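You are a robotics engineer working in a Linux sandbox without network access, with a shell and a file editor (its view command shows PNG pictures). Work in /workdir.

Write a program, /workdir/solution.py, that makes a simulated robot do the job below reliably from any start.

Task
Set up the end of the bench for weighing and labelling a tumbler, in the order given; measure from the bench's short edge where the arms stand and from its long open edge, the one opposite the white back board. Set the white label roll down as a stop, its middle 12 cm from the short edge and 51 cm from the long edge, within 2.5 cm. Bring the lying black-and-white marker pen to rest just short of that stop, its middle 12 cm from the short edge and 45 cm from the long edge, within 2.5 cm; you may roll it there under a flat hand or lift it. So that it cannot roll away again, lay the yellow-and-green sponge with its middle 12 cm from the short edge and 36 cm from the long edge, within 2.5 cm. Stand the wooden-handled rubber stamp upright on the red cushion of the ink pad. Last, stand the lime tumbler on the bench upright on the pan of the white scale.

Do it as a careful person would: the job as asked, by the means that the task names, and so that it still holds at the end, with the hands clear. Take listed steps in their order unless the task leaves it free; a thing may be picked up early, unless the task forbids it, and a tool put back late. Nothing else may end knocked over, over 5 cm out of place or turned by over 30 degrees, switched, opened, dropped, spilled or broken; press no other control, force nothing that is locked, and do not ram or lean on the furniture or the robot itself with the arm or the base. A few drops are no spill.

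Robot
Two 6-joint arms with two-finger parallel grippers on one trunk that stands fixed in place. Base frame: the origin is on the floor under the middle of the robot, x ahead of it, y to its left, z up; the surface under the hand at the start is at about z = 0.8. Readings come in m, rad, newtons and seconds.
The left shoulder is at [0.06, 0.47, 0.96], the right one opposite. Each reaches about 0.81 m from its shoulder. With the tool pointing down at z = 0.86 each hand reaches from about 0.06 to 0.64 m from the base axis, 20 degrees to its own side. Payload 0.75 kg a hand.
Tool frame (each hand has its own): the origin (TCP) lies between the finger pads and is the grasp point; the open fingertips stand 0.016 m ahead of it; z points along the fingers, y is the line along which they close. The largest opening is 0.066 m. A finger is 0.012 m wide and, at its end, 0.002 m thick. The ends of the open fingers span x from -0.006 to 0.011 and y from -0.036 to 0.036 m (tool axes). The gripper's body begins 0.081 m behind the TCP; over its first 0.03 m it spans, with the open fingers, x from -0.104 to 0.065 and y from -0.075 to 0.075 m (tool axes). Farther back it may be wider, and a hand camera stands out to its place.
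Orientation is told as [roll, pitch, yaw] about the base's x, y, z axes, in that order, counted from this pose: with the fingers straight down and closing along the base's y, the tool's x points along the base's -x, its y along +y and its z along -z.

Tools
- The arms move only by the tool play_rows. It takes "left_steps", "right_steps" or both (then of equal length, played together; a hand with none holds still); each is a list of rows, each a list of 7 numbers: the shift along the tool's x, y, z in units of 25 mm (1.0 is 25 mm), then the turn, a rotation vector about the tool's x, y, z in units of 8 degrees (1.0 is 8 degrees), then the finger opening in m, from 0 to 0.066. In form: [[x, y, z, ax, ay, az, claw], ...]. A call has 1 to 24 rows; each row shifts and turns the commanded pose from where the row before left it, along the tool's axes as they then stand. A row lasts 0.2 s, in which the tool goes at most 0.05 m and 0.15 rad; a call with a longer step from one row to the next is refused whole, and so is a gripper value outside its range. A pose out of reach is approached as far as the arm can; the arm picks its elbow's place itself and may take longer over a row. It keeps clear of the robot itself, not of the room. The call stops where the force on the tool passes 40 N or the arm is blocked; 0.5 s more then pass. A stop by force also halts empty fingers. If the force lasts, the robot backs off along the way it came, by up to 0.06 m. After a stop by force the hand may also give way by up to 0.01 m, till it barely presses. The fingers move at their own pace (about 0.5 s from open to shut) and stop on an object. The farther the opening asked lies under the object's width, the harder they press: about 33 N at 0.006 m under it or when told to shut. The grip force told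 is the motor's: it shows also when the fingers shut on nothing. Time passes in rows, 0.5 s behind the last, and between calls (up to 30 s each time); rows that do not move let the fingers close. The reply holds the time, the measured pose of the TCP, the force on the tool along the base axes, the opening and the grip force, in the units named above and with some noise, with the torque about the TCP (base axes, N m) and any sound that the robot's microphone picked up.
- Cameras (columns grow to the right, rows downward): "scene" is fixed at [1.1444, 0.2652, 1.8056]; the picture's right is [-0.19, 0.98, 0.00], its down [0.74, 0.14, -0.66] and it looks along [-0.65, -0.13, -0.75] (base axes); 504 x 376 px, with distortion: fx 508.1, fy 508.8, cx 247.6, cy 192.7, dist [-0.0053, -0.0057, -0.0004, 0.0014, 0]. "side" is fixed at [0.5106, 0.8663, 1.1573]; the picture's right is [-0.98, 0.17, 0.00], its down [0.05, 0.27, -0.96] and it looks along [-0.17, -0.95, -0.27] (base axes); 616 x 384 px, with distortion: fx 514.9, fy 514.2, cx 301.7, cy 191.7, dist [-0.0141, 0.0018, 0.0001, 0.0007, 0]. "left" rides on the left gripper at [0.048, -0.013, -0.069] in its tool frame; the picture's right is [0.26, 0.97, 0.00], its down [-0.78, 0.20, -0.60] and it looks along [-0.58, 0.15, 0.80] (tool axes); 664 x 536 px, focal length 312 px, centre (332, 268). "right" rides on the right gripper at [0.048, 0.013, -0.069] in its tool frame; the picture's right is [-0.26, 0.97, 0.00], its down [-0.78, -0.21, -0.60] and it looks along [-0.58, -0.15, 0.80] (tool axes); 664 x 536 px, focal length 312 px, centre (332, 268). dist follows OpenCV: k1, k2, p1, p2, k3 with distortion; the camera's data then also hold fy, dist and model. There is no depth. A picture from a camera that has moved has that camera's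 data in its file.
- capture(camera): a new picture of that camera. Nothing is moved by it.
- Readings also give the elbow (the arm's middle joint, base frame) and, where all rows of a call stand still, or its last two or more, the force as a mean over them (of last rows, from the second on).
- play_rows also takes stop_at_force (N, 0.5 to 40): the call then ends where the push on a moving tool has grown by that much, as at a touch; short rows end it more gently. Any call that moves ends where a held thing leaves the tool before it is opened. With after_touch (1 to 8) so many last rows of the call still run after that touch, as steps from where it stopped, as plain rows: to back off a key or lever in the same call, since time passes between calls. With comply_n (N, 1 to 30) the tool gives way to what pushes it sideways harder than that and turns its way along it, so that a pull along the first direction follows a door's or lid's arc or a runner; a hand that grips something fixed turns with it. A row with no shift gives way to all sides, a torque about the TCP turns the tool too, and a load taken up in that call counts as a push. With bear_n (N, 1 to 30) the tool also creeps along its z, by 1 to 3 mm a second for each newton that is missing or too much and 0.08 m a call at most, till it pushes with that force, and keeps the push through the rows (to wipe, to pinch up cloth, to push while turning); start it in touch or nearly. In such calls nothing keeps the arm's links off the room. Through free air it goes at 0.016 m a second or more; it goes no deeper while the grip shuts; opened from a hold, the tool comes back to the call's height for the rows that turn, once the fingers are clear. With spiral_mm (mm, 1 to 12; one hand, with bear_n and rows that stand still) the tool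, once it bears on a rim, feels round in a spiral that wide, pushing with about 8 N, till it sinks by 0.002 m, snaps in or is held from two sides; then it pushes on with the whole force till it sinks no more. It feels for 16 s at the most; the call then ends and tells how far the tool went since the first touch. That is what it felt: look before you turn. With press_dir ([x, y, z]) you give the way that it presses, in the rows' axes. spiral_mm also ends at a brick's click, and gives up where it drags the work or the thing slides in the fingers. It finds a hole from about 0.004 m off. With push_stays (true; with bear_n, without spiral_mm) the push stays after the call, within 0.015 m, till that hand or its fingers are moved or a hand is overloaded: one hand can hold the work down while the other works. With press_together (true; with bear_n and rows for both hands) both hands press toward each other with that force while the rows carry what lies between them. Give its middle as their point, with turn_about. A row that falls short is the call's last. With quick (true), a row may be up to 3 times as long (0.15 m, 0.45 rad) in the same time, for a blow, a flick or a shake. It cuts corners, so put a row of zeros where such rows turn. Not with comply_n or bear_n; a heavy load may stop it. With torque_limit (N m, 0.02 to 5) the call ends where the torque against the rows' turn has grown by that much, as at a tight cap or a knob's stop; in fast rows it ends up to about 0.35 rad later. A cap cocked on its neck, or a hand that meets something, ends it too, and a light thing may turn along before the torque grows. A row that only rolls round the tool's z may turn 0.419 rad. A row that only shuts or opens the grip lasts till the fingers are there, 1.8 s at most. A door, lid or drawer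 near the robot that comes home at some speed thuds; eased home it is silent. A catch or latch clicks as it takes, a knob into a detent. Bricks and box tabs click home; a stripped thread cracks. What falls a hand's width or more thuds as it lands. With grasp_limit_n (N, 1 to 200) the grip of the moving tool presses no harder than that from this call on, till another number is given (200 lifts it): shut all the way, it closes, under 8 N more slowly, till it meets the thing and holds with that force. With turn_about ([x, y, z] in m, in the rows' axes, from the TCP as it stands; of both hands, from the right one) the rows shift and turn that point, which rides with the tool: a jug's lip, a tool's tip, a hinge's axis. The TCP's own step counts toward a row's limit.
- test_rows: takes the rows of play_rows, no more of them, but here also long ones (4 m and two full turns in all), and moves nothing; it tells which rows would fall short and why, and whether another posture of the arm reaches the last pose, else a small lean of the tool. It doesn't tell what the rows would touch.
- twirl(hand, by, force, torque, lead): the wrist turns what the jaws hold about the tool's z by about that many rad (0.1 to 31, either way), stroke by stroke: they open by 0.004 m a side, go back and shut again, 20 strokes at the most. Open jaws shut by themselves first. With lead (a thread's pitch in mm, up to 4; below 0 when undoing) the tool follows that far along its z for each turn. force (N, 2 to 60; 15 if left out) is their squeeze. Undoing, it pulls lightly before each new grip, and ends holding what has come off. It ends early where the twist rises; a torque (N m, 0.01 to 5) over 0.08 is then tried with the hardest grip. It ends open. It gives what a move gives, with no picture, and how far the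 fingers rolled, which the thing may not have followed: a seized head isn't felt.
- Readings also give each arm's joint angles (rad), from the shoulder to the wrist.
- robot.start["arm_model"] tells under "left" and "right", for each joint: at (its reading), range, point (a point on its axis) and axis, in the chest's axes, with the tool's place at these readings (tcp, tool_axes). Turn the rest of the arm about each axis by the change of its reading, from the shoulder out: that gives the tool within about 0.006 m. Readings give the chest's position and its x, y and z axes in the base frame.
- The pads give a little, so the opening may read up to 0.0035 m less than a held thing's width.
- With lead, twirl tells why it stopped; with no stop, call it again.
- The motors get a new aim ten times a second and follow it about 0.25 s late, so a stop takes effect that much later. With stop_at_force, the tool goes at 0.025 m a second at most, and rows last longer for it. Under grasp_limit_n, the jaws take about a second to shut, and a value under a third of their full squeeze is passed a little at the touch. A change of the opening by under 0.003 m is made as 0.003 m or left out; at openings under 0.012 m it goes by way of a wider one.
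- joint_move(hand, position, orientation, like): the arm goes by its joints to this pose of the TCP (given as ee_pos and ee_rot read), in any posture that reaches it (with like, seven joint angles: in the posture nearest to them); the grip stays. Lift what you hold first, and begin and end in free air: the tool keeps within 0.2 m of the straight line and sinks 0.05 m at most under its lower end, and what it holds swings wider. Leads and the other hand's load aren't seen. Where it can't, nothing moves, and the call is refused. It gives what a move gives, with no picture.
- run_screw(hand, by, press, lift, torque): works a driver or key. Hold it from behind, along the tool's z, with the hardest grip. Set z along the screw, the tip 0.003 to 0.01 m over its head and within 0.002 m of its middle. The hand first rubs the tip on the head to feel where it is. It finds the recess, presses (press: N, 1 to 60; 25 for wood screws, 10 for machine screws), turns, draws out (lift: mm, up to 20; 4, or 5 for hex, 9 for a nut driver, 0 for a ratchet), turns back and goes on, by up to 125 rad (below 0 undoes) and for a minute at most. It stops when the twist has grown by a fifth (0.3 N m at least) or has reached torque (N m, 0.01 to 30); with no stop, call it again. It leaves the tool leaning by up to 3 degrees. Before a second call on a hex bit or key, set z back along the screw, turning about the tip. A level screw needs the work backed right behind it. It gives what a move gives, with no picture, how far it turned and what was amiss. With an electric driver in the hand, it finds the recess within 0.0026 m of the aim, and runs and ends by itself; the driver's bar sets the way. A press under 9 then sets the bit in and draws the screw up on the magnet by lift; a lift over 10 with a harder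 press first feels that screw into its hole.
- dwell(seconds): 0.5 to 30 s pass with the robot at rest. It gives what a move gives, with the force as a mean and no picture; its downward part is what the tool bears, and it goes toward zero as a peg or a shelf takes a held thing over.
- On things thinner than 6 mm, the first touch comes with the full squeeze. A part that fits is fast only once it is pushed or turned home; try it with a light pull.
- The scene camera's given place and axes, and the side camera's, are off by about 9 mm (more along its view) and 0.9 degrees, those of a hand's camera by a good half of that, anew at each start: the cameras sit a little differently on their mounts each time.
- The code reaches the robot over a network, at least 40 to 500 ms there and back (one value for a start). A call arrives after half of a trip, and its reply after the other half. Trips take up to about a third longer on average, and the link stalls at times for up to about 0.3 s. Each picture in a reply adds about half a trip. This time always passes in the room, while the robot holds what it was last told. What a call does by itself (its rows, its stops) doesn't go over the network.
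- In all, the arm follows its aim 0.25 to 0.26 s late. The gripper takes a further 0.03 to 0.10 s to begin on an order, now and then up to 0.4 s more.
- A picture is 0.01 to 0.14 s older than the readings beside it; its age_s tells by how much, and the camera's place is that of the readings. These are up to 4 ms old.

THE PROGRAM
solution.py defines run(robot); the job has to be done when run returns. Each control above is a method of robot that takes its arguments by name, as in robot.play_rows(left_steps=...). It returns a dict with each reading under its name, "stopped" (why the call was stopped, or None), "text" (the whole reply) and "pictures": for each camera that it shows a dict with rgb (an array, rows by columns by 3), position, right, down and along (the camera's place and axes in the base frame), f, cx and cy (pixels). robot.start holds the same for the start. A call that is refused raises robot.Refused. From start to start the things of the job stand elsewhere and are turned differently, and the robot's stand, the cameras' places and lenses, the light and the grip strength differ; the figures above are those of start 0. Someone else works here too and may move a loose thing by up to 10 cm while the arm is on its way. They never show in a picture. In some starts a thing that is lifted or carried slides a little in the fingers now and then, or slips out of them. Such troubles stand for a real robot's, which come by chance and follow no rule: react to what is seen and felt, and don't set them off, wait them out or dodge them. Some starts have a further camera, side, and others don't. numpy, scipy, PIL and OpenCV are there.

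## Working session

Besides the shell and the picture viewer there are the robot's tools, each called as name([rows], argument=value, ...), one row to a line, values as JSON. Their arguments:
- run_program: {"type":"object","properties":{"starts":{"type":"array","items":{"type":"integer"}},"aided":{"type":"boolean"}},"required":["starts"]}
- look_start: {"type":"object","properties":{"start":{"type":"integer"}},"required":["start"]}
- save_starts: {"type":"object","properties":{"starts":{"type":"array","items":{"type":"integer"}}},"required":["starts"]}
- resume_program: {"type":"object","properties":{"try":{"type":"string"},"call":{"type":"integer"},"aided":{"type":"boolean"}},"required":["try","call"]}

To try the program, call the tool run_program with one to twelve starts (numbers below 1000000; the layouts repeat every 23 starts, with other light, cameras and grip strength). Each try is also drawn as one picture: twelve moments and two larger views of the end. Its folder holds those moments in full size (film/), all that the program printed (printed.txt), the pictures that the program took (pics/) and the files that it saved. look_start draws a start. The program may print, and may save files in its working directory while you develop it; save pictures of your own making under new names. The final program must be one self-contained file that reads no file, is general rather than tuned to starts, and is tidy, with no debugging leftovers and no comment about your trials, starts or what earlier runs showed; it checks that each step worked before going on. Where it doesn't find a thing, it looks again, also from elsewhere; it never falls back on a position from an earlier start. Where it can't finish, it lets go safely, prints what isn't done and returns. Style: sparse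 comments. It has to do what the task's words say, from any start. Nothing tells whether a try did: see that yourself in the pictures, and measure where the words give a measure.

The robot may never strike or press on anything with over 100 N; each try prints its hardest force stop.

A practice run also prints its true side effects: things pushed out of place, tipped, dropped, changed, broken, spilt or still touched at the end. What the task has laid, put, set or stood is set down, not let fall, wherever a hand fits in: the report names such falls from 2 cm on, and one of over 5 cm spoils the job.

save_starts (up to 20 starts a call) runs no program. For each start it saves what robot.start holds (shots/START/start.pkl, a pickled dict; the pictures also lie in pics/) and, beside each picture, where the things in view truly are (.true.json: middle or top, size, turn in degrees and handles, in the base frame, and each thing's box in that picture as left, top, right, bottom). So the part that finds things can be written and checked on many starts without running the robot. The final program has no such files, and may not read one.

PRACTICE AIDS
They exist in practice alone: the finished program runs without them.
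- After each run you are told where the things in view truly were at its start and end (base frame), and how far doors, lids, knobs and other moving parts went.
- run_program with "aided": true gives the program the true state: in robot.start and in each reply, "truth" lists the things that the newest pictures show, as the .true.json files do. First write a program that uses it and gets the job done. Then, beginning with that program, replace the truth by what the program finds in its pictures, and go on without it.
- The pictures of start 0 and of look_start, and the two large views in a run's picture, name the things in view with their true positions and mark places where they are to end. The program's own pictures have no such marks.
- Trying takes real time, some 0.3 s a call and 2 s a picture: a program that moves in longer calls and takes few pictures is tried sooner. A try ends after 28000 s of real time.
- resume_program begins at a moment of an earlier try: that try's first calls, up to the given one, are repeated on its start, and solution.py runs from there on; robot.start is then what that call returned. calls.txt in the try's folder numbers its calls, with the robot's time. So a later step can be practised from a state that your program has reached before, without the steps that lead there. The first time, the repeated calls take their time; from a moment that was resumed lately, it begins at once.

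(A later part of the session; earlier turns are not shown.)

View /workdir/dev/a.png

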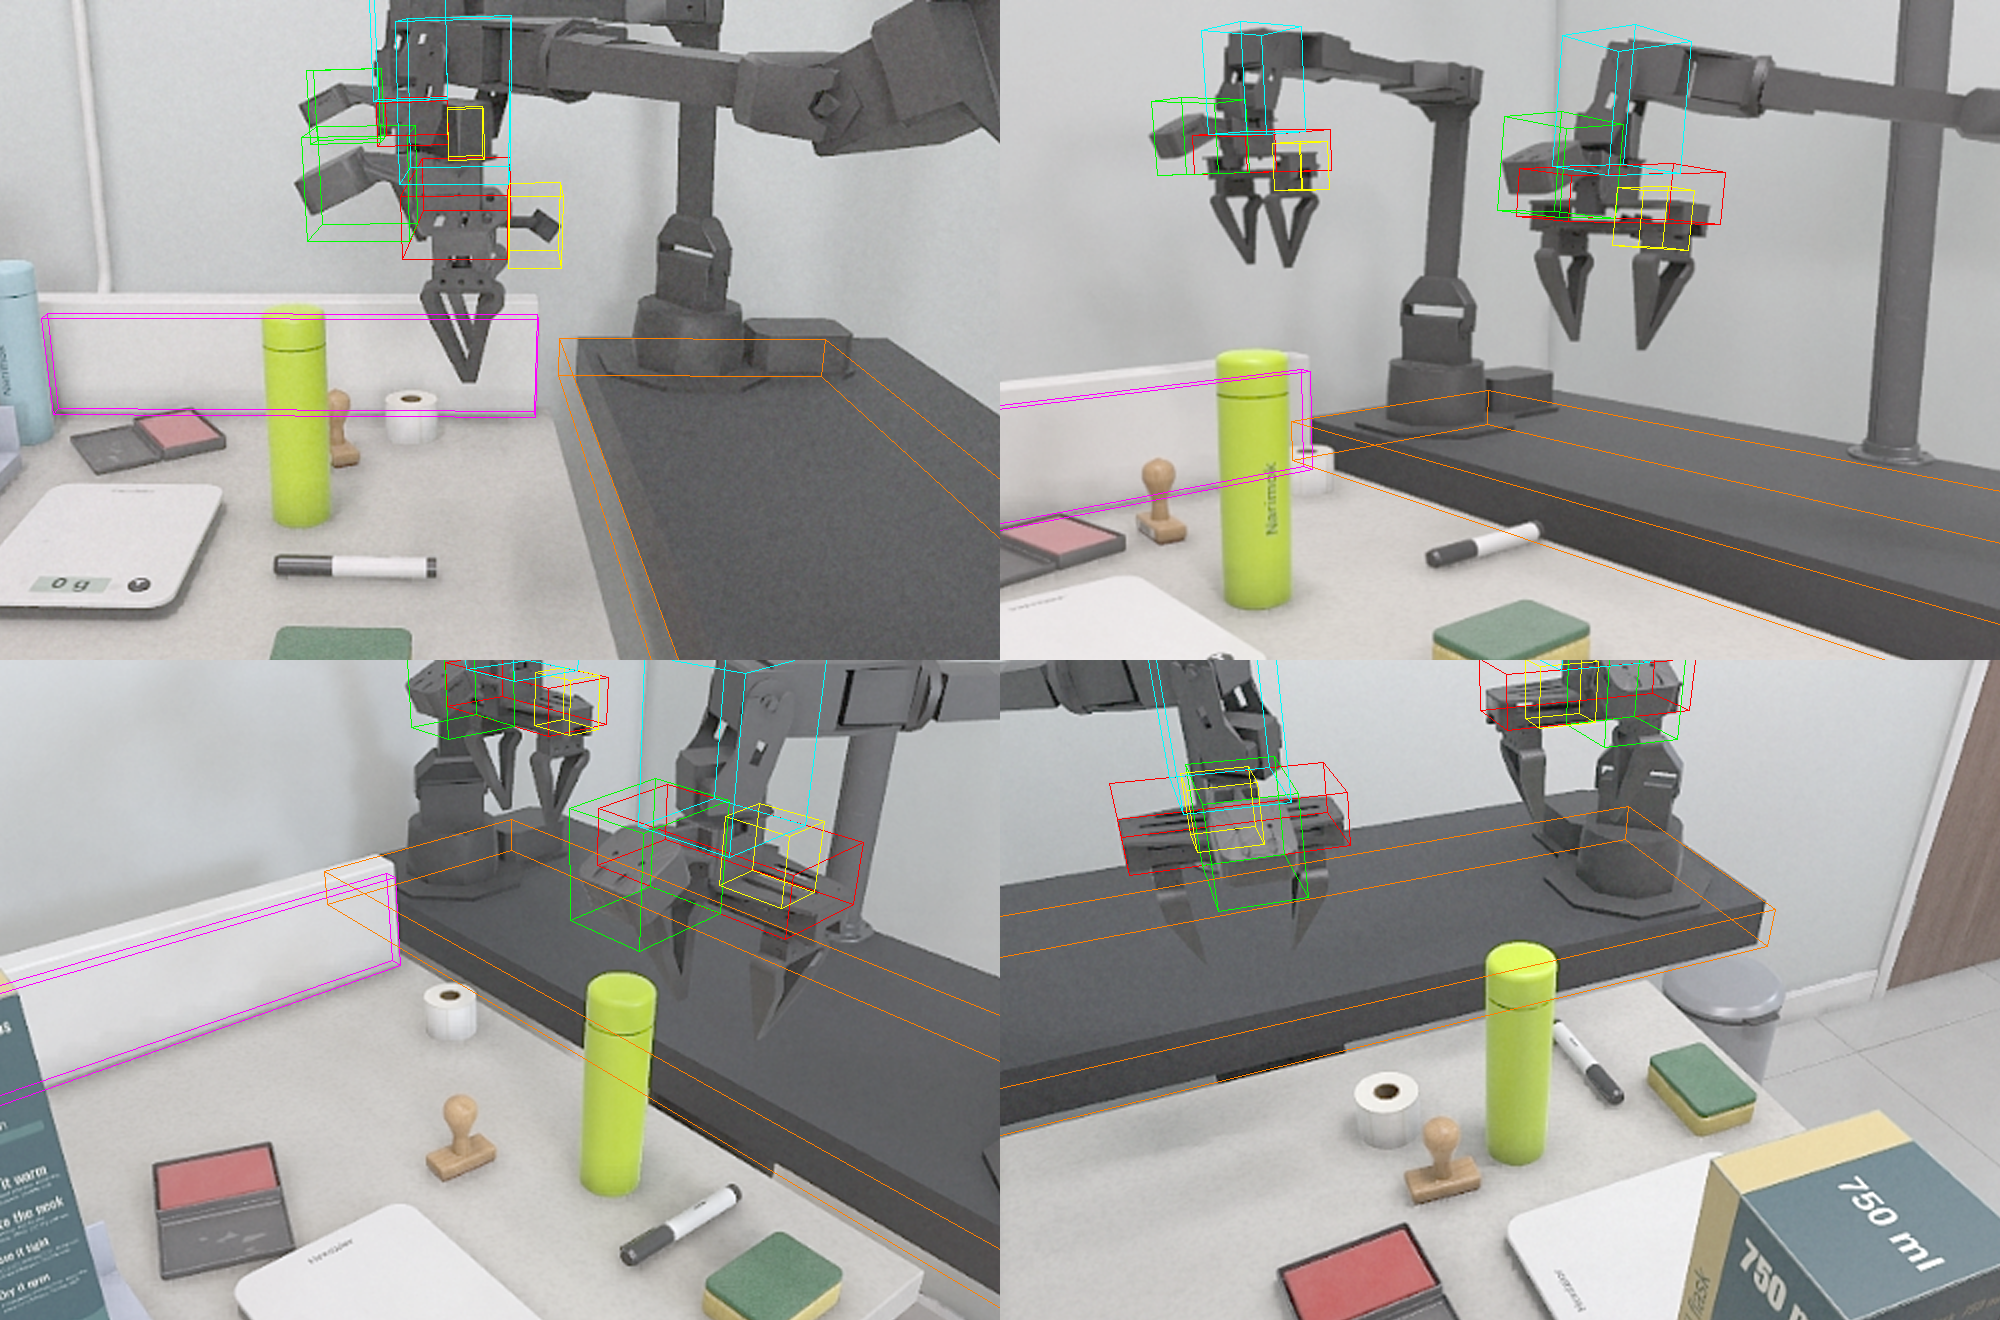

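```bash
cd /workdir; ls -R src dev | head -50; cat src/a_geo.py src/b_shapes.py
```

```text
dev:
a.png
boxfit.py
col.py
fing.py
ld.py
left0.png
lib.py
mont.py
right0.png
scene0.png
scene1.png
side0.png
t1.py
t2.py
t3.py
t4.py
t5.py
t6.py

src:
a_geo.py
b_shapes.py
c_view.py
d_world.py
import cv2
import numpy as np
from scipy.spatial import ConvexHull
from scipy.spatial.transform import Rotation

TOP = 0.8
OPEN = 0.066
UP = np.array([0.0, 0.0, 1.0])
TOOL_DOWN = np.diag([-1.0, 1.0, -1.0])
HANDS = ("left", "right")
rad = np.radians


def rot(v):
    return Rotation.from_rotvec(v).as_matrix()


def rotvec(m):
    return Rotation.from_matrix(m).as_rotvec()


def rot_z(a):
    c, s = np.cos(a), np.sin(a)
    return np.array([[c, -s, 0.0], [s, c, 0.0], [0.0, 0.0, 1.0]])


def norm(v):
    return np.linalg.norm(v, axis=-1)


def wrap(a, period=2 * np.pi):
    return (a + period / 2) % period - period / 2


class Pose:
    def __init__(self, p=(0, 0, 0), R=None):
        self.p = np.array(p, float)
        self.R = np.eye(3) if R is None else np.array(R, float)

    def __call__(self, points):
        return np.asarray(points) @ self.R.T + self.p

    def __mul__(self, other):
        return Pose(self(other.p), self.R @ other.R)

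    def inv(self):
        return Pose(-self.p @ self.R, self.R.T)

    def nudged(self, d):
        return Pose(self.p + d[:3], rot(d[3:]) @ self.R)

    def shifted(self, d):
        return Pose(self.p + d, self.R)

    def to(self, other):
        return np.r_[other.p - self.p, rotvec(other.R @ self.R.T)]

    @property
    def yaw(self):
        return np.arctan2(self.R[1, 0], self.R[0, 0])


def tool_pose(reading, hand):
    return Pose(reading[hand + "_ee_pos"], Rotation.from_euler("xyz", reading[hand + "_ee_rot"]).as_matrix() @ TOOL_DOWN)


# ---------------------------------------------------------------- shapes

def disc(r, z, n=40, at=(0, 0)):
    a = np.arange(n) * 2 * np.pi / n
    return np.c_[at[0] + r * np.cos(a), at[1] + r * np.sin(a), np.full(n, z)]


def plate(lx, ly, z, corner=0.001, at=(0, 0)):
    a = (np.arange(4)[:, None] + np.linspace(0, 1, 5)).ravel() * np.pi / 2
    sx, sy = np.repeat([1, -1, -1, 1], 5), np.repeat([1, 1, -1, -1], 5)
    return np.c_[at[0] + sx * (lx / 2 - corner) + corner * np.cos(a),
                 at[1] + sy * (ly / 2 - corner) + corner * np.sin(a), np.full(20, z)]


def lathe(*profile, n=40):
    return np.vstack([disc(r, z, n) for r, z in profile])


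def rod(*profile):
    return lathe(*profile, n=24)[:, [2, 0, 1]] + [0, 0, 0.009]


def grid(xs, ys, z):
    return np.array([[x, y, z] for x in xs for y in ys], float)


def rim(lx, ly, z):
    return np.vstack([grid((-0.3 * lx, 0, 0.3 * lx), (-ly / 2, ly / 2), z), grid((-lx / 2, lx / 2), (-0.2 * ly, 0.2 * ly), z)])


class Part:
    """A convex piece of a thing whose outline shows as a step in one colour channel."""

    def __init__(self, points, channel, slack=0.0005, above=-1.0, weight=1.0):
        self.points, self.channel, self.slack, self.above, self.weight = points, channel, slack, above, weight
        self.planes = None
        if np.ptp(points, axis=0).min() > 1e-4:
            self.planes = np.unique(ConvexHull(points).equations.round(6), axis=0)


def finger_cut(side, opening, back):
    """Corners of a finger's cross-section, so far back from its tip."""
    xs = (-0.0015 - 0.348 * back, 0.0085 + 0.205 * back)
    ys = np.array([0.0001 + 0.093 * back, 0.0018 + 0.424 * back]) + opening / 2
    return grid(xs, side * ys, TIP - back)


TIP = 0.0165
BOARD_FROM_EDGE = 0.73

PARTS = {
    "roll": [Part(disc(0.0123, 0.044), "dark", 0.0003),
             Part(lathe((0.029, 0), (0.029, 0.044)), "light", above=0.0435, weight=0.5)],
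    "pen": [Part(rod((0.009, 0.0195), (0.009, 0.0655), (0.007, 0.0675)), "dark"),
            Part(rod((0.008, -0.0675), (0.008, -0.0585)), "dark", weight=0.6),
            Part(rod((0.0085, -0.0585), (0.0085, 0.0195)), "light", 0.001, weight=0.4)],
    "sponge": [Part(np.vstack([plate(0.0955, 0.0655, 0.0255, 0.009), plate(0.0955, 0.0655, 0.030, 0.009),
                               plate(0.094, 0.064, 0.0314, 0.009), plate(0.0915, 0.0615, 0.032, 0.007)]), "green"),
               Part(np.vstack([plate(0.092, 0.062, 0, 0.007), plate(0.096, 0.066, 0.002, 0.009),
                               plate(0.096, 0.066, 0.0245, 0.009)]), "yellow", 0.001, weight=0.3)],
    "stamp": [Part(np.vstack([plate(0.061, 0.031, 0.0045, 0.003), plate(0.061, 0.031, 0.014, 0.003),
                              plate(0.057, 0.027, 0.0165, 0.002)]), "wood"),
              Part(lathe((0.0072, 0.036), (0.0135, 0.054), (0.015, 0.060), (0.015, 0.065), (0.013, 0.071),
                         (0.008, 0.076), (0.001, 0.078), n=24), "wood"),
              Part(lathe((0.008, 0.017), (0.007, 0.036), n=16), "wood", weight=0.2)],
    "pad": [Part(plate(0.1015, 0.0635, 0.014, 0.002), "red", 0.001)],
    "tumbler": [Part(lathe((0.025, 0), (0.028, 0.004), (0.028, 0.195), (0.027, 0.198), (0.024, 0.2)), "lime")],
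    "scale": [Part(np.vstack([plate(0.17, 0.22, 0.012, 0.02), plate(0.17, 0.22, 0.016, 0.02),
                              plate(0.166, 0.216, 0.018, 0.018)]), "light", 0.001),
              Part(disc(0.009, 0.02, 24, (-0.055, 0.086)), "dark", 0.001, weight=0.5),
              Part(plate(0.06, 0.024, 0.0183, at=(0, 0.086)), "dim", 0.001, weight=0.5)],
}
THINGS = tuple(PARTS)

# For the coarse search: (colour class, wanted or not, points on or around the thing).
PROBES = {
    "roll": [("dark", 1, disc(0.005, 0.044, 4)), ("light", 1, disc(0.02, 0.044, 10))],
    "pen": [("dark", 1, grid((0.027, 0.043, 0.06), (-0.003, 0.003), 0.009)),
            ("light", 1, grid((-0.045, -0.03, -0.01, 0.007), (0,), 0.012)),
            ("dark", -1, np.vstack([grid((0.03, 0.055), (-0.021, 0.021), 0.009), [[0.08, 0, 0.009]]]))],
    "sponge": [("green", 1, grid((-0.039, 0, 0.039), (-0.024, 0, 0.024), 0.03)), ("green", -1, rim(0.116, 0.086, 0.03))],
    "stamp": [("wood", 1, disc(0.008, 0.063, 4)), ("wood", 1, grid((-0.025, 0, 0.025), (-0.009, 0.009), 0.016)),
              ("wood", -1, disc(0.048, 0.016, 8))],
    "pad": [("red", 1, grid((-0.042, 0, 0.042), (-0.023, 0, 0.023), 0.014)), ("red", -1, rim(0.13, 0.092, 0.014))],
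    "tumbler": [("lime", 1, lathe((0.02, 0.008), (0.02, 0.07), n=6)), ("lime", 1, lathe((0.02, 0.13), (0.02, 0.192), n=6))],
    "scale": [("lcd", 1, grid((-0.025, -0.02, 0, 0.02, 0.025), (0.079, 0.093), 0.018)),
              ("light", 1, grid((-0.07, 0, 0.07), (-0.07, -0.02, 0.04), 0.018)),
              ("light", -1, disc(0.005, 0.018, 4, (-0.055, 0.086))),
              ("lcd", -1, rim(0.076, 0.04, 0.018) + [0, 0.086, 0])],
}
PERIOD = {"roll": 0, "tumbler": 0, "pen": 2 * np.pi, "scale": 2 * np.pi, "sponge": np.pi, "stamp": np.pi, "pad": np.pi}
```

```bash
cd /workdir; cat src/c_view.py
```

```text
# ---------------------------------------------------------------- pictures

HUES = {"red": (0, 13, 0.22), "wood": (28, 11, 0.28), "yellow": (50, 10, 0.3), "lime": (78, 16, 0.35), "green": (137, 28, 0.2)}
# Channel: weights of R, G, B and the least step that counts as an outline.
CHANNELS = {"red": ((1, -0.5, -0.5), 0.1), "wood": ((1, 0, -1), 0.08), "yellow": ((0.5, 0.5, -1), 0.08),
            "lime": ((0, 1, -1), 0.12), "green": ((-1, 1, 0), 0.05), "dark": ((-0.3, -0.5, -0.2), 0.16),
            "dim": ((-0.7, 0, -0.3), 0.06), "light": ((0.3, 0.5, 0.2), 0.06), "any": ((0.3, 0.4, 0.3), 0.03)}


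class View:
    def __init__(self, name, picture, reading):
        self.name, self.reading = name, reading
        self.given = Pose(picture["position"], np.array([picture["right"], picture["down"], picture["along"]]).T)
        self.given.R = rot(rotvec(self.given.R))
        self.f = np.array([picture["f"], picture.get("fy", picture["f"])], float)
        self.centre = np.array([picture["cx"], picture["cy"]], float) - 0.5
        self.dist = picture.get("dist")
        self.cam = self.given
        self.im = self.balanced(np.asarray(picture["rgb"])[:, :, :3])
        self.size = np.array(self.im.shape[1::-1])
        self.blocked = np.zeros(self.im.shape[:2], np.uint8)
        self.cache = {}

    @staticmethod
    def balanced(rgb):
        im = rgb.astype(np.float32) + 2
        s = im[::3, ::3].reshape(-1, 3)
        level = s.mean(1)
        grey = (np.ptp(s, axis=1) < 0.3 * s.max(1)) & (level > 0.45 * np.percentile(level, 90))
        if grey.sum() < 50:
            return im / 160
        return im / (np.median(s[grey] / level[grey, None], 0) * np.median(level[grey]))

    def channel(self, key):
        if key not in self.cache:
            self.cache[key] = cv2.GaussianBlur(self.im @ np.float32(CHANNELS[key][0]), (0, 0), 0.7)
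        return self.cache[key]

    def colour_class(self, key):
        if (key,) not in self.cache:
            self.cache[key,] = self.classify(key)
        return self.cache[key,]

    def classify(self, key):
        if "hsv" not in self.cache:
            self.cache["hsv"] = cv2.split(cv2.cvtColor(cv2.GaussianBlur(self.im, (0, 0), 0.6), cv2.COLOR_RGB2HSV))
        h, s, v = self.cache["hsv"]
        if key in HUES:
            hue, width, least = HUES[key]
            out = ((np.abs(wrap(h - hue, 360)) < width) & (s > least) & (v > 0.16)) * np.float32(2) - 1
        elif key == "dark":
            out = np.clip((0.52 - v) / 0.15, -1, 1)
        elif key == "light":
            out = np.minimum(np.clip((v - 0.7) / 0.4, -1, 1), np.clip((0.22 - s) / 0.1, -1, 1))
        else:
            green = self.channel("green") / (v + 0.05)
            out = np.clip((green - 0.05) / 0.03, -1, np.where((v > 0.4) & (s < 0.3), 1, -1))
        if key != "lime":
            out = out * (self.colour_class("lime") <= 0)
        return (out * (1 - self.blocked)).astype(np.float32)

    def project(self, points):
        q = (np.asarray(points) - self.cam.p) @ self.cam.R
        depth = q[..., 2]
        xy = np.clip(q[..., :2] / np.maximum(depth, 1e-4)[..., None], -30, 30)
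        if self.dist is not None:
            k1, k2, p1, p2, k3 = self.dist[:5]
            x, y = np.moveaxis(np.clip(xy, -1, 1), -1, 0)
            r2 = x * x + y * y
            k = r2 * (k1 + r2 * (k2 + r2 * k3))
            xy = xy + np.stack([x * k + 2 * p1 * x * y + p2 * (r2 + 2 * x * x), y * k + p1 * (r2 + 2 * y * y) + 2 * p2 * x * y], -1)
        return xy * self.f + self.centre, depth

    def free(self, uv, border=2):
        inside = ((uv > border) & (uv < self.size - 1 - border)).all(-1)
        u, v = np.moveaxis(np.clip(np.rint(uv), 0, self.size - 1).astype(int), -1, 0)
        return inside & (self.blocked[v, u] == 0)

    def block(self, uv, margin):
        hull = cv2.convexHull(np.int32(uv))
        cv2.fillConvexPoly(self.blocked, hull, 1)
        cv2.polylines(self.blocked, [hull], True, 1, 2 * margin + 1)

    def sample(self, image, uv):
        uv = np.float32(uv)
        return cv2.remap(image, uv[..., 0], uv[..., 1], cv2.INTER_LINEAR, borderMode=cv2.BORDER_CONSTANT)

    def outline(self, points, step=5.0, most=60):
        """Points along the silhouette of a convex body, with their outward normals in the picture."""
        uv, depth = self.project(points)
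        front = depth > 0.012
        if front.sum() < 3 or (uv[front].max(0) < 0).any() or (uv[front].min(0) > self.size).any():
            return np.zeros((0, 3)), np.zeros((0, 2))
        points, uv, depth = points[front], uv[front], depth[front]
        a = cv2.convexHull(np.float32(uv), returnPoints=False).ravel()
        b = np.roll(a, -1)
        length = norm(points[b] - points[a]).clip(1e-9)
        length = np.minimum(length, norm(uv[b] - uv[a]) * depth[a] / self.f[0] + 1e-9)
        run = np.r_[0, np.cumsum(length)]
        n = int(np.clip(run[-1] * self.f[0] / np.median(depth) / step, 10, most))
        at = (np.arange(n) + 0.5) / n * run[-1]
        k = np.searchsorted(run, at) - 1
        t = ((at - run[k]) / length[k])[:, None]
        along = uv[b[k]] - uv[a[k]]
        normal = along[:, ::-1] * [1, -1] / norm(along).clip(1e-9)[:, None]
        normal *= np.sign(((uv[a[k]] - uv.mean(0)) * normal).sum(1))[:, None]
        return points[a[k]] * (1 - t) + points[b[k]] * t, normal

    def edges(self, key, uv, normal, reach, spread=1.0):
        """Where the channel steps down along each normal: the pixels, and which of them were found."""
        half = int(np.ceil(2 * reach.max())) + 6
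        s = np.arange(-half, half + 1) * 0.5
        line = uv[:, None] + s[None, :, None] * normal[:, None]
        side = (normal[:, ::-1] * [1, -1])[:, None] * spread
        offsets = (-1, 0, 1) if spread < 2 else np.linspace(-1, 1, 9)
        profile = np.mean([self.sample(self.channel(key), line + k * side) for k in offsets], 0)
        slope = profile[:, 3:-5] - profile[:, 5:-3]
        step = profile[:, :-8] - profile[:, 8:]
        if key == "any":
            slope, step = np.abs(slope), np.abs(step)
        free = self.free(line)
        s = s[4:-4]
        good = (step > CHANNELS[key][1]) & free[:, :-8] & free[:, 8:] & (np.abs(s) <= reach[:, None])
        good[:, 1:-1] &= (slope[:, 1:-1] >= slope[:, :-2]) & (slope[:, 1:-1] > slope[:, 2:])
        merit = np.where(good, slope * np.exp(-0.7 * (s / reach[:, None]) ** 2), 0)[:, 1:-1]
        k, i = merit.argmax(1) + 1, np.arange(len(uv))
        lo, mid, hi = slope[i, k - 1], slope[i, k], slope[i, k + 1]
        fine = np.clip(0.5 * (hi - lo) / np.maximum(2 * mid - lo - hi, 1e-6), -0.5, 0.5)
        return uv + (s[k] + 0.5 * fine)[:, None] * normal, merit.max(1) > 0

    def pull(self, points, normal):
        """How a pixel moves along its normal as its point moves in the room."""
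        q = (points - self.cam.p) @ self.cam.R
        n = normal * self.f / q[:, 2:]
        return np.c_[n, -(n * q[:, :2]).sum(1) / q[:, 2]] @ self.cam.R.T


CELL = 0.003
AREA = np.array([[0.15, -0.62], [0.93, 0.52]])


def search(view, name, stance=None, count=3):
    """The likeliest places and turns of a thing on the bench, by its colours."""
    stance = stance or Pose()
    xs, ys = (np.arange(AREA[0, k], AREA[1, k], CELL) for k in (0, 1))
    pad = 45
    maps = {}

    def flat(key, z):
        if (key, z) not in maps:
            floor = np.stack(np.broadcast_arrays(xs[:, None], ys[None], TOP + z), -1)
            uv, depth = view.project(floor)
            maps[key, z] = np.pad(view.sample(view.colour_class(key), uv) * (depth > 0.02), pad)
        return maps[key, z]

    groups = [(key, sign, stance(points)) for key, sign, points in PROBES[name]]
    key, _, points = groups[0]
    seen = np.argwhere(flat(key, round(points[0, 2], 3))[pad:-pad, pad:-pad] > 0)
    if len(seen) < 4:
        return []
    reach = int(norm(points[0, :2]) / CELL) + 12
    i0, j0 = np.maximum(seen.min(0) - reach, 0)
    i1, j1 = np.minimum(seen.max(0) + reach, [len(xs), len(ys)])
    period = PERIOD[name] if stance.R[2, 2] > 0.99 else 2 * np.pi
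    turns = np.arange(0, period, rad(7.5 if period > 4 else 12)) if period else [0.0]
    best, best_turn = np.full((i1 - i0, j1 - j0), -9, np.float32), np.zeros((i1 - i0, j1 - j0), np.float32)
    for turn in turns:
        scores = []
        for key, sign, points in groups:
            total = np.zeros_like(best)
            for (di, dj), z in zip(np.rint(points @ rot_z(turn).T / CELL).astype(int)[:, :2] + pad, points[:, 2]):
                total += flat(key, round(z, 3))[i0 + di:i1 + di, j0 + dj:j1 + dj]
            scores.append(total * np.float32(sign / len(points)))
        score = 0.5 * (np.minimum.reduce(scores) + sum(scores) / len(scores))
        best_turn[score > best] = turn
        best = np.maximum(best, score)
    best = cv2.GaussianBlur(best, (0, 0), 0.8)
    found = []
    while len(found) < count and best.max() > 0.12:
        i, j = np.unravel_index(best.argmax(), best.shape)
        found.append((float(best[i, j]), Pose([xs[i0 + i], ys[j0 + j], TOP], rot_z(best_turn[i, j])) * stance))
        cv2.circle(best, (int(j), int(i)), 10, -9, -1)
    return found
```

```bash
cd /workdir; cat src/d_world.py; cat dev/lib.py dev/t3.py dev/ld.py dev/mont.py
```

```text
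# ---------------------------------------------------------------- estimation

class Marks:
    """Outline points of one body (in its own frame) and the pixels at which they were found."""

    def __init__(self, body, points, normal, pixels, sigma, weight):
        self.body, self.points, self.normal, self.pixels = body, points, normal, pixels
        self.sigma, self.weight = sigma, weight


def spread(xy, z, tilt, turn):
    return np.diag(np.square([xy, xy, z, tilt, tilt, turn]))


class Estimate:
    """Poses of several bodies with their joint uncertainty (shift and turn of each, in the base frame)."""

    def __init__(self, names):
        self.slot = {name: slice(6 * k, 6 * k + 6) for k, name in enumerate(names)}
        self.pose = {}
        self.cov = np.zeros((6 * len(names),) * 2)

    def reset(self, name, pose, cov):
        s = self.slot[name]
        self.cov[s, :] = self.cov[:, s] = 0
        self.cov[s, s] = cov
        self.pose[name] = pose

    def loosen(self, name, cov):
        self.cov[self.slot[name], self.slot[name]] += cov

    def aim(self, view):
        pass

    def placed(self, view, body):
        return self.pose[body]

    def camera_terms(self, view, body, points, pull, J):
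        pass

    def rows(self, view, marks):
        pose = self.placed(view, marks.body)
        points = pose(marks.points)
        miss = ((view.project(points)[0] - marks.pixels) * marks.normal).sum(1)
        pull = view.pull(points, marks.normal)
        J = np.zeros((len(points), len(self.cov)))
        J[:, self.slot[marks.body]] = np.c_[pull, np.cross(points - pose.p, pull)]
        self.camera_terms(view, marks.body, points, pull, J)
        return miss, J

    def fit(self, view, measure, rounds):
        """Robust Gauss-Newton update; measure(k) gives the marks for round k. Returns how far the prior was strained."""
        prior, d = dict(self.pose), np.zeros(len(self.cov))
        gain, strain = np.eye(len(d)), 0.0
        for k in range(rounds):
            self.aim(view)
            marks, width = measure(k)
            marks = [m for m in marks if len(m.points)]
            if not marks:
                break
            for _ in range(3):
                parts = [self.rows(view, m) for m in marks]
                miss, J = np.concatenate([p[0] for p in parts]), np.vstack([p[1] for p in parts])
                sigma = np.concatenate([m.sigma for m in marks])
                w = np.concatenate([np.full(len(m.points), m.weight) for m in marks])
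                w = w / sigma ** 2 / (1 + (miss / (width * sigma)) ** 2) ** 2
                info, push = (J.T * w) @ J, (J.T * w) @ (J @ d - miss)
                gain = np.linalg.inv(np.eye(len(d)) + self.cov @ info)
                d = gain @ self.cov @ push
                strain = d @ (push - info @ d)
                self.pose = {name: pose.nudged(d[self.slot[name]]) for name, pose in prior.items()}
                self.aim(view)
        self.cov = gain @ self.cov
        self.cov = (self.cov + self.cov.T) / 2
        return strain


def crossing(part, pose, eye, points, margin):
    """Where the rays from the eye through the points enter a part (1 is at the point); inf where they miss it."""
    local = pose.inv()
    eye = local(eye)
    gap = margin - part.planes[:, :3] @ eye - part.planes[:, 3]
    rate = (local(points) - eye) @ part.planes[:, :3].T
    t = gap / np.where(np.abs(rate) < 1e-9, 1e-9, rate)
    enter, leave = np.where(rate < 0, t, 0).max(1), np.where(rate >= 0, t, np.inf).min(1)
    return np.where(enter < leave, enter, np.inf)


def trace(view, name, pose, others, reach_px, reach_m):
    """Looks for a thing's outline near a pose. Returns its marks, the share of the visible outline that fits, and
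    the share of the whole outline that is visible."""
    marks, fitting, visible, whole = [], 0.0, 0.0, 0.0
    for part in PARTS[name]:
        points, normal = view.outline(pose(part.points))
        whole += part.weight
        local = pose.inv()(points)
        keep = local[:, 2] > part.above
        count = max(keep.sum(), 1)
        uv, depth = view.project(points)
        keep &= view.free(uv) & view.free(uv + 3 * normal)
        if not keep.any():
            continue
        for other in PARTS[name]:
            if other is not part and other.planes is not None:
                same = other.channel == part.channel
                enter = crossing(other, pose, view.cam.p, points, 0.0008 if same else -0.0005)
                keep &= enter > (1e6 if same else 1 - 0.0015 / depth)
        for other, other_pose in others.items():
            if other != name and other != "scale":
                for piece in PARTS[other]:
                    if piece.planes is not None:
                        keep &= crossing(piece, other_pose, view.cam.p, points, 0.003) > 1
        if not keep.any():
            continue
        local, normal, uv, scale = local[keep], normal[keep], uv[keep], view.f[0] / depth[keep]
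        pixels, found = view.edges(part.channel, uv, normal, np.minimum(reach_px + reach_m * scale, 30))
        sigma = np.hypot(0.45, part.slack * scale)
        visible += part.weight * keep.sum() / count
        fitting += part.weight * (found & (norm(pixels - uv) < 1.8 * sigma + 0.3)).sum() / count
        marks.append(Marks(name, local[found], normal[found], pixels[found], sigma[found], part.weight * min(1, 10 / count)))
    return marks, fitting / max(visible, 1e-6), visible / whole


class Sighting:
    """One thing fitted by itself to one picture, with room for the camera's error."""

    def __init__(self, view, name, pose, others, slack):
        ray = pose.p - view.cam.p
        cov = spread(0.012, 0.004, slack, rad(12))
        cov[:3, :3] += np.outer(ray, ray) * slack ** 2
        own = Estimate([name])
        own.reset(name, pose, cov)
        stages = ((3, 0.007, 6), (2.5, 0.003, 3), (2, 0.0012, 2))
        self.strain = own.fit(view, lambda k: (trace(view, name, own.pose[name], others, *stages[k][:2])[0], stages[k][2]), 3)
        self.name, self.pose = name, own.pose[name]
        self.marks, self.support, self.shown = trace(view, name, self.pose, others, 2, 0.0012)
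        self.colour = self.colour_match(view)
        self.quality = self.support * min(1, 0.45 + self.shown) + 0.4 * self.colour - 0.02 * self.strain

    def colour_match(self, view):
        scores = []
        for key, sign, points in PROBES[self.name]:
            uv = view.project(self.pose(points))[0]
            values = view.sample(view.colour_class(key), uv[None])[0]
            if np.count_nonzero(values) > 0.3 * len(values):
                scores.append(sign * values.sum() / np.count_nonzero(values))
        return min(scores) if scores else -1.0

    @property
    def sound(self):
        return self.support > 0.55 and self.shown > 0.25 and self.colour > -0.15 and self.strain < 16

    def anchor(self, view):
        middle = np.vstack([m.points for m in self.marks]).mean(0)
        uv, depth = view.project(self.pose(middle))
        sigma = np.full(2, np.hypot(1.5, 0.002 * view.f[0] / depth))
        return Marks(self.name, np.array([middle] * 2), np.eye(2), np.array([uv] * 2), sigma, 1.0)


class World(Estimate):
    """The things, the bench's corner, the errors of the fixed cameras and of the hands, and the hand cameras' mounts."""

    def __init__(self, start):
        super().__init__(THINGS + ("bench", "scene", "side") + HANDS + tuple(h + " mount" for h in HANDS))
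        self.mount, self.calibrated, self.posture = {}, set(), {}
        self.lost, self.held = set(), None
        for name in ("scene", "side"):
            self.reset(name, Pose(), spread(0.009, 0.009, rad(0.8), rad(0.8)))
        for hand in HANDS:
            self.reset(hand, Pose(), spread(0.006, 0.006, rad(3.5), rad(3.5)))

    def tool(self, hand, read):
        return Pose(read.p + self.pose[hand].p, self.pose[hand].R @ read.R)

    def aim(self, view):
        if view.name in HANDS:
            view.tool = self.tool(view.name, view.given * self.mount[view.name].inv())
            view.cam = view.tool * self.pose[view.name + " mount"]
        else:
            error = self.pose[view.name]
            view.cam = Pose(view.given.p + error.p, error.R @ view.given.R)

    def placed(self, view, body):
        return view.tool if body in HANDS else self.pose[body]

    def camera_terms(self, view, body, points, pull, J):
        swing = np.cross(points - view.cam.p, pull)
        if view.name in HANDS:
            J[:, self.slot[view.name]] -= np.c_[pull, np.cross(points - view.tool.p, pull)]
            J[:, self.slot[view.name + " mount"]] = -np.c_[pull @ view.tool.R, swing @ view.tool.R]
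        else:
            J[:, self.slot[view.name]] = -np.c_[pull, swing]

    def known(self):
        return {n: self.pose[n] for n in THINGS if n in self.pose and n not in self.lost and n != self.held}

    def calibrate(self, view):
        """Finds where the hand's camera sits from the outline of its open fingers."""
        hand, name = view.name, view.name + " mount"
        opening = view.reading[hand + "_opening"]
        fingers = [np.vstack([finger_cut(side, opening, back) for back in (0, 0.04)]) for side in (-1, 1)]
        blocked, view.blocked = view.blocked, np.zeros_like(view.blocked)

        def outline():
            points, normal = (np.vstack(part) for part in zip(*(view.outline(view.tool(f)) for f in fingers)))
            local = view.tool.inv()(points)
            near = local[:, 2] > TIP - 0.035
            return local[near], normal[near]

        def measure(k):
            local, normal = outline()
            reach = np.full(len(local), (9.0, 4.0, 2.5)[k])
            pixels, found = view.edges("dark", view.project(view.tool(local))[0], normal, reach)
            return [Marks(hand, local[found], normal[found], pixels[found], np.full(found.sum(), 0.5), 0.3)], (8, 3, 1.5)[k]

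        self.reset(name, self.mount[hand], np.zeros((6, 6)))
        self.aim(view)
        local, normal = outline()
        steps = np.arange(-0.02, 0.0201, 0.002)
        shifts = np.array(np.meshgrid(steps, steps, steps)).reshape(3, -1).T
        uv = view.project(view.tool(local[None] - shifts[:, None]))[0]
        dark = cv2.GaussianBlur(np.clip((0.55 - view.im[:, :, 1]) / 0.15, -1, 1), (0, 0), 2)
        contrast = (view.sample(dark, uv - 5 * normal) - view.sample(dark, uv + 5 * normal)).mean(1)
        self.reset(name, self.mount[hand].shifted(shifts[contrast.argmax()]), spread(0.005, 0.005, 0.006, 0.006))
        self.fit(view, measure, 3)
        marks = measure(2)[0][0]
        if (np.abs(self.rows(view, marks)[0]) < 1).sum() > 0.65 * len(local):
            self.calibrated.add(hand)
        view.blocked = blocked

    def follow(self, hand, reading):
        """A hand's error wanders as its posture changes."""
        joints = np.array(reading[hand + "_joint angles"])
        change = norm(joints - self.posture.get(hand, joints))
        self.posture[hand] = joints
        shift, turn = min(0.0015 + 0.006 * change, 0.006), min(rad(0.8 + 3 * change), rad(3))
        self.loosen(hand, spread(shift, shift, turn, turn))

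    def mask_robot(self, view):
        for hand in HANDS:
            read = tool_pose(view.reading, hand)
            opening = view.reading[hand + "_opening"]
            if hand == view.name:
                for side in (-1, 1):
                    tip, back = (view.project(view.tool(finger_cut(side, opening, s)))[0] for s in (0, 0.04))
                    view.block(np.vstack([tip, tip + 10 * (back - tip)]), 4)
                continue
            wrist, elbow = read([0, 0, -0.2]), np.array(view.reading[hand + "_elbow"])
            cube = np.vstack([grid((-1, 1), (-1, 1), z) for z in (-1, 1)]) * 0.036
            bodies = [np.vstack([a + cube, b + cube]) for a, b in ((shoulder(hand), elbow), (elbow, wrist), (wrist, read([0, 0, -0.1])))]
            bodies.append(read(np.vstack([grid((-0.104, 0.065), (-0.075, 0.075), z) for z in (-0.081, -0.14)])))
            bodies += [read(np.vstack([finger_cut(side, opening, s) for s in (0, 0.097)])) for side in (-1, 1)]
            for body in bodies:
                uv, depth = view.project(body)
                if (depth > 0.02).all():
                    view.block(uv, 4)

    def sight(self, view, name, slack):
        others = self.known()
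        if name in others:
            tracked = Sighting(view, name, others[name], others, slack)
            if tracked.sound and tracked.support > 0.8 and tracked.shown > 0.5:
                return tracked
        found = [Sighting(view, name, pose, others, slack) for _, pose in search(view, name)]
        found += [tracked] if name in others else []
        found = [s for s in found if s.sound]
        return max(found, key=lambda s: s.quality) if found else None

    def agreeing(self, view, sightings):
        """Those sightings that fit the things' known places under one camera pose."""
        sightings = list(sightings)
        while sightings:
            anchors = [s.anchor(view) for s in sightings]
            parts = [self.rows(view, a) for a in anchors]
            miss, J = np.concatenate([p[0] for p in parts]), np.vstack([p[1] for p in parts])
            info = np.linalg.inv(J @ self.cov @ J.T + np.diag(np.concatenate([a.sigma for a in anchors]) ** 2))
            odd = (info @ miss).reshape(-1, 2)
            odd = [o @ np.linalg.solve(info[2 * k:2 * k + 2, 2 * k:2 * k + 2], o) for k, o in enumerate(odd)]
            if max(odd) < 18:
                break
            sightings.pop(int(np.argmax(odd)))
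        return sightings

    def bench_marks(self, view, reach):
        marks = []
        along = np.arange(0.015, 0.7, 0.015)
        lines = ((np.c_[0 * along, -along, 0 * along], [-1, 0, 0]), (np.c_[along, 0 * along, 0 * along], [0, 1, 0]))
        for local, out in lines if "bench" in self.pose else ():
            bench = self.pose["bench"]
            points = bench(local)
            uv, depth = view.project(points)
            normal = view.project(bench(local + 0.002 * np.cross(UP, out)))[0] - uv
            normal = normal[:, ::-1] * [1, -1] / norm(normal).clip(1e-9)[:, None]
            keep = view.free(uv, 8) & (depth > 0.03)
            for name, pose in self.known().items():
                for part in PARTS[name]:
                    if part.planes is not None:
                        keep &= crossing(part, pose, view.cam.p, points, 0.006) > 1
            if keep.sum() < 4 or (view.cam.p - bench.p) @ bench.R @ out > 0.02:
                continue
            scale = view.f[0] / depth[keep]
            pixels, found = view.edges("any", uv[keep], normal[keep], 1.5 + reach * scale, 4)
            marks.append(Marks("bench", local[keep][found], normal[keep][found], pixels[found],
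                               np.hypot(0.6, 0.001 * scale[found]), min(1, 6 / keep.sum())))
        return marks

    def observe(self, view):
        """Updates everything from one picture and returns the things that it shows."""
        hand = view.name if view.name in HANDS else None
        if hand:
            self.mount.setdefault(hand, tool_pose(view.reading, hand).inv() * view.given)
            self.follow(hand, view.reading)
            if hand not in self.calibrated:
                self.calibrate(view)
        self.aim(view)
        self.mask_robot(view)
        slack = 0.07 if hand else 0.025
        seen = {n: s for n in THINGS if n != self.held for s in [self.sight(view, n, slack)] if s}
        stayed = self.agreeing(view, (s for n, s in seen.items() if n in self.known()))
        trial = self.cov.copy(), dict(self.pose)
        self.fit(view, lambda k: ([m for s in stayed for m in s.marks], (60, 8)[k]), 2)
        shown = {s.name for s in stayed}
        fresh = {}
        for name in THINGS:
            if name in shown or name == self.held:
                continue
            if name in self.known():
                again = Sighting(view, name, self.pose[name], self.known(), 0.02)
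                if again.sound and norm(again.pose.p - self.pose[name].p) < 0.012:
                    stayed.append(again)
                    continue
                if trace(view, name, self.pose[name], self.known(), 2, 0.001)[2] < 0.7 and not (name in seen and seen[name].quality > 1.1):
                    continue
            if name in seen:
                fresh[name] = seen[name]
        cam = view.cam
        self.cov, self.pose = trial
        self.aim(view)
        for name, s in fresh.items():
            moved = cam * view.cam.inv() * s.pose
            middle = PARTS[name][0].points.mean(0)
            ray = moved(middle) - cam.p
            p = cam.p + ray * (TOP + middle[2] - cam.p[2]) / ray[2] - rot_z(moved.yaw) @ middle
            self.reset(name, Pose(p, rot_z(moved.yaw)), spread(0.1, 0.0003, 0.003, 0.5))
            self.lost.discard(name)
        used = stayed + list(fresh.values())

        def measure(k):
            if k < 2:
                return [m for s in used for m in s.marks], (60, 6)[k]
            marks = [m for s in used for m in trace(view, s.name, self.pose[s.name], self.known(), 2, 0.0012)[0]]
            return marks + self.bench_marks(view, (0.008, 0.003)[k - 2]), (3, 2)[k - 2]

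        self.fit(view, measure, 4)
        view.fresh = set(fresh)
        return {s.name for s in used}


def shoulder(hand):
    return np.array([0.06, 0.47 if hand == "left" else -0.47, 0.96])


import glob
for _f in sorted(glob.glob('/workdir/src/*.py')): exec(compile(open(_f).read(),_f,'exec'))
import sys; sys.path.insert(0,'/workdir/dev')
from ld import *
from mont import montage
TN={'roll':'label roll','pen':'marker pen','sponge':'sponge','stamp':'rubber stamp','pad':'cushion','tumbler':'lime travel tumbler','scale':'kitchen scale pan'}
def tpose(T):
    out={}
    for n,k in TN.items():
        if k not in T: continue
        t=T[k]; c=np.array(t.get('centre',t.get('top')),float)
        y=t.get('yaw')
        if y is None:
            q=np.array(t['corners']); d=q[0]-q[3]; y=np.degrees(np.arctan2(d[1],d[0]))
        y=np.radians(y)
        if n=='scale': y+=np.pi; c=c+rot_z(y)@[0,0.018,0]
        out[n]=Pose([c[0],c[1],TOP],rot_z(y))
    return out
def tdict(lst):
    out={}
    for t in lst:
        n=t['name']
        if n=='ink pad' and 'top' in t: n='cushion'
        out.setdefault(n,t)
    return out
def overlay(v,W,zoom=1):
    im=np.uint8(np.clip(v.im*150,0,255)); im=cv2.resize(im,None,fx=zoom,fy=zoom,interpolation=cv2.INTER_CUBIC)
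    for n,pose in W.known().items():
        for part in PARTS[n]:
            p,_=v.outline(pose(part.points),step=3,most=200)
            if len(p):
                for u in v.project(p)[0]:
                    x,y=np.int32(np.rint((u+0.5)*zoom-0.5))
                    if 0<=x<im.shape[1] and 0<=y<im.shape[0]: im[y,x]=(255,0,255)
    if 'bench' in W.pose:
        a=np.arange(0,0.75,0.005)
        for l in (np.c_[0*a,-a,0*a],np.c_[a,0*a,0*a],np.c_[a,0*a-BOARD_FROM_EDGE,0*a]):
            for u in v.project(W.pose['bench'](l))[0]:
                x,y=np.int32(np.rint((u+0.5)*zoom-0.5))
                if 0<=x<im.shape[1] and 0<=y<im.shape[0]: im[y,x]=(0,0,255)
    return im
exec(open('/workdir/dev/lib.py').read())
import time
for i in range(int(sys.argv[1]),int(sys.argv[2])):
    s=start(i); T=tpose(truth(i)); t0=time.time()
    W=World(s); out=[]
    for cam in ['scene','side','left','right']:
        v=View(cam,s['pictures'][cam],s); seen=W.observe(v)
        out.append(''.join((n[:2].upper() if n in v.fresh else n[:2]) for n in THINGS if n in seen))
    print(i,' '.join('%-14s'%o for o in out),' '.join(n[:2]+':'+('%d,%d'%tuple(1000*(W.pose[n].p-T[n].p)[:2]) if n in W.pose else '--') for n in THINGS),len(W.calibrated),'%.1fs'%(time.time()-t0))
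import pickle, json, glob, os, numpy as np
def start(i): return pickle.load(open(f'/workdir/shots/{i}/start.pkl','rb'))
def truth(i):
    out={}
    for f in sorted(glob.glob(f'/workdir/shots/{i}/pics/*.true.json')):
        for t in json.load(open(f))['things']:
            n=t['name']
            if n=='ink pad' and 'top' in t: n='cushion'
            if n=='tumbler lid':
                n='lid%d'%(t['centre'][0]>0.7)
            out.setdefault(n,t)
    return out
import cv2, numpy as np
def montage(ims,path,cols=3,size=None,labels=None):
    out=[]
    for k,im in enumerate(ims):
        im=np.ascontiguousarray(im[:,:,::-1])
        s=size or ims[0].shape[1::-1]
        if im.shape[1::-1]!=tuple(s): im=cv2.resize(im,s,interpolation=cv2.INTER_AREA if im.shape[1]>s[0] else cv2.INTER_CUBIC)
        if labels is not None: cv2.putText(im,str(labels[k]),(5,20),0,0.6,(0,0,255),2)
        out.append(im)
    while len(out)%cols: out.append(np.zeros_like(out[0]))
    cv2.imwrite(path,np.vstack([np.hstack(out[j:j+cols]) for j in range(0,len(out),cols)]))
```

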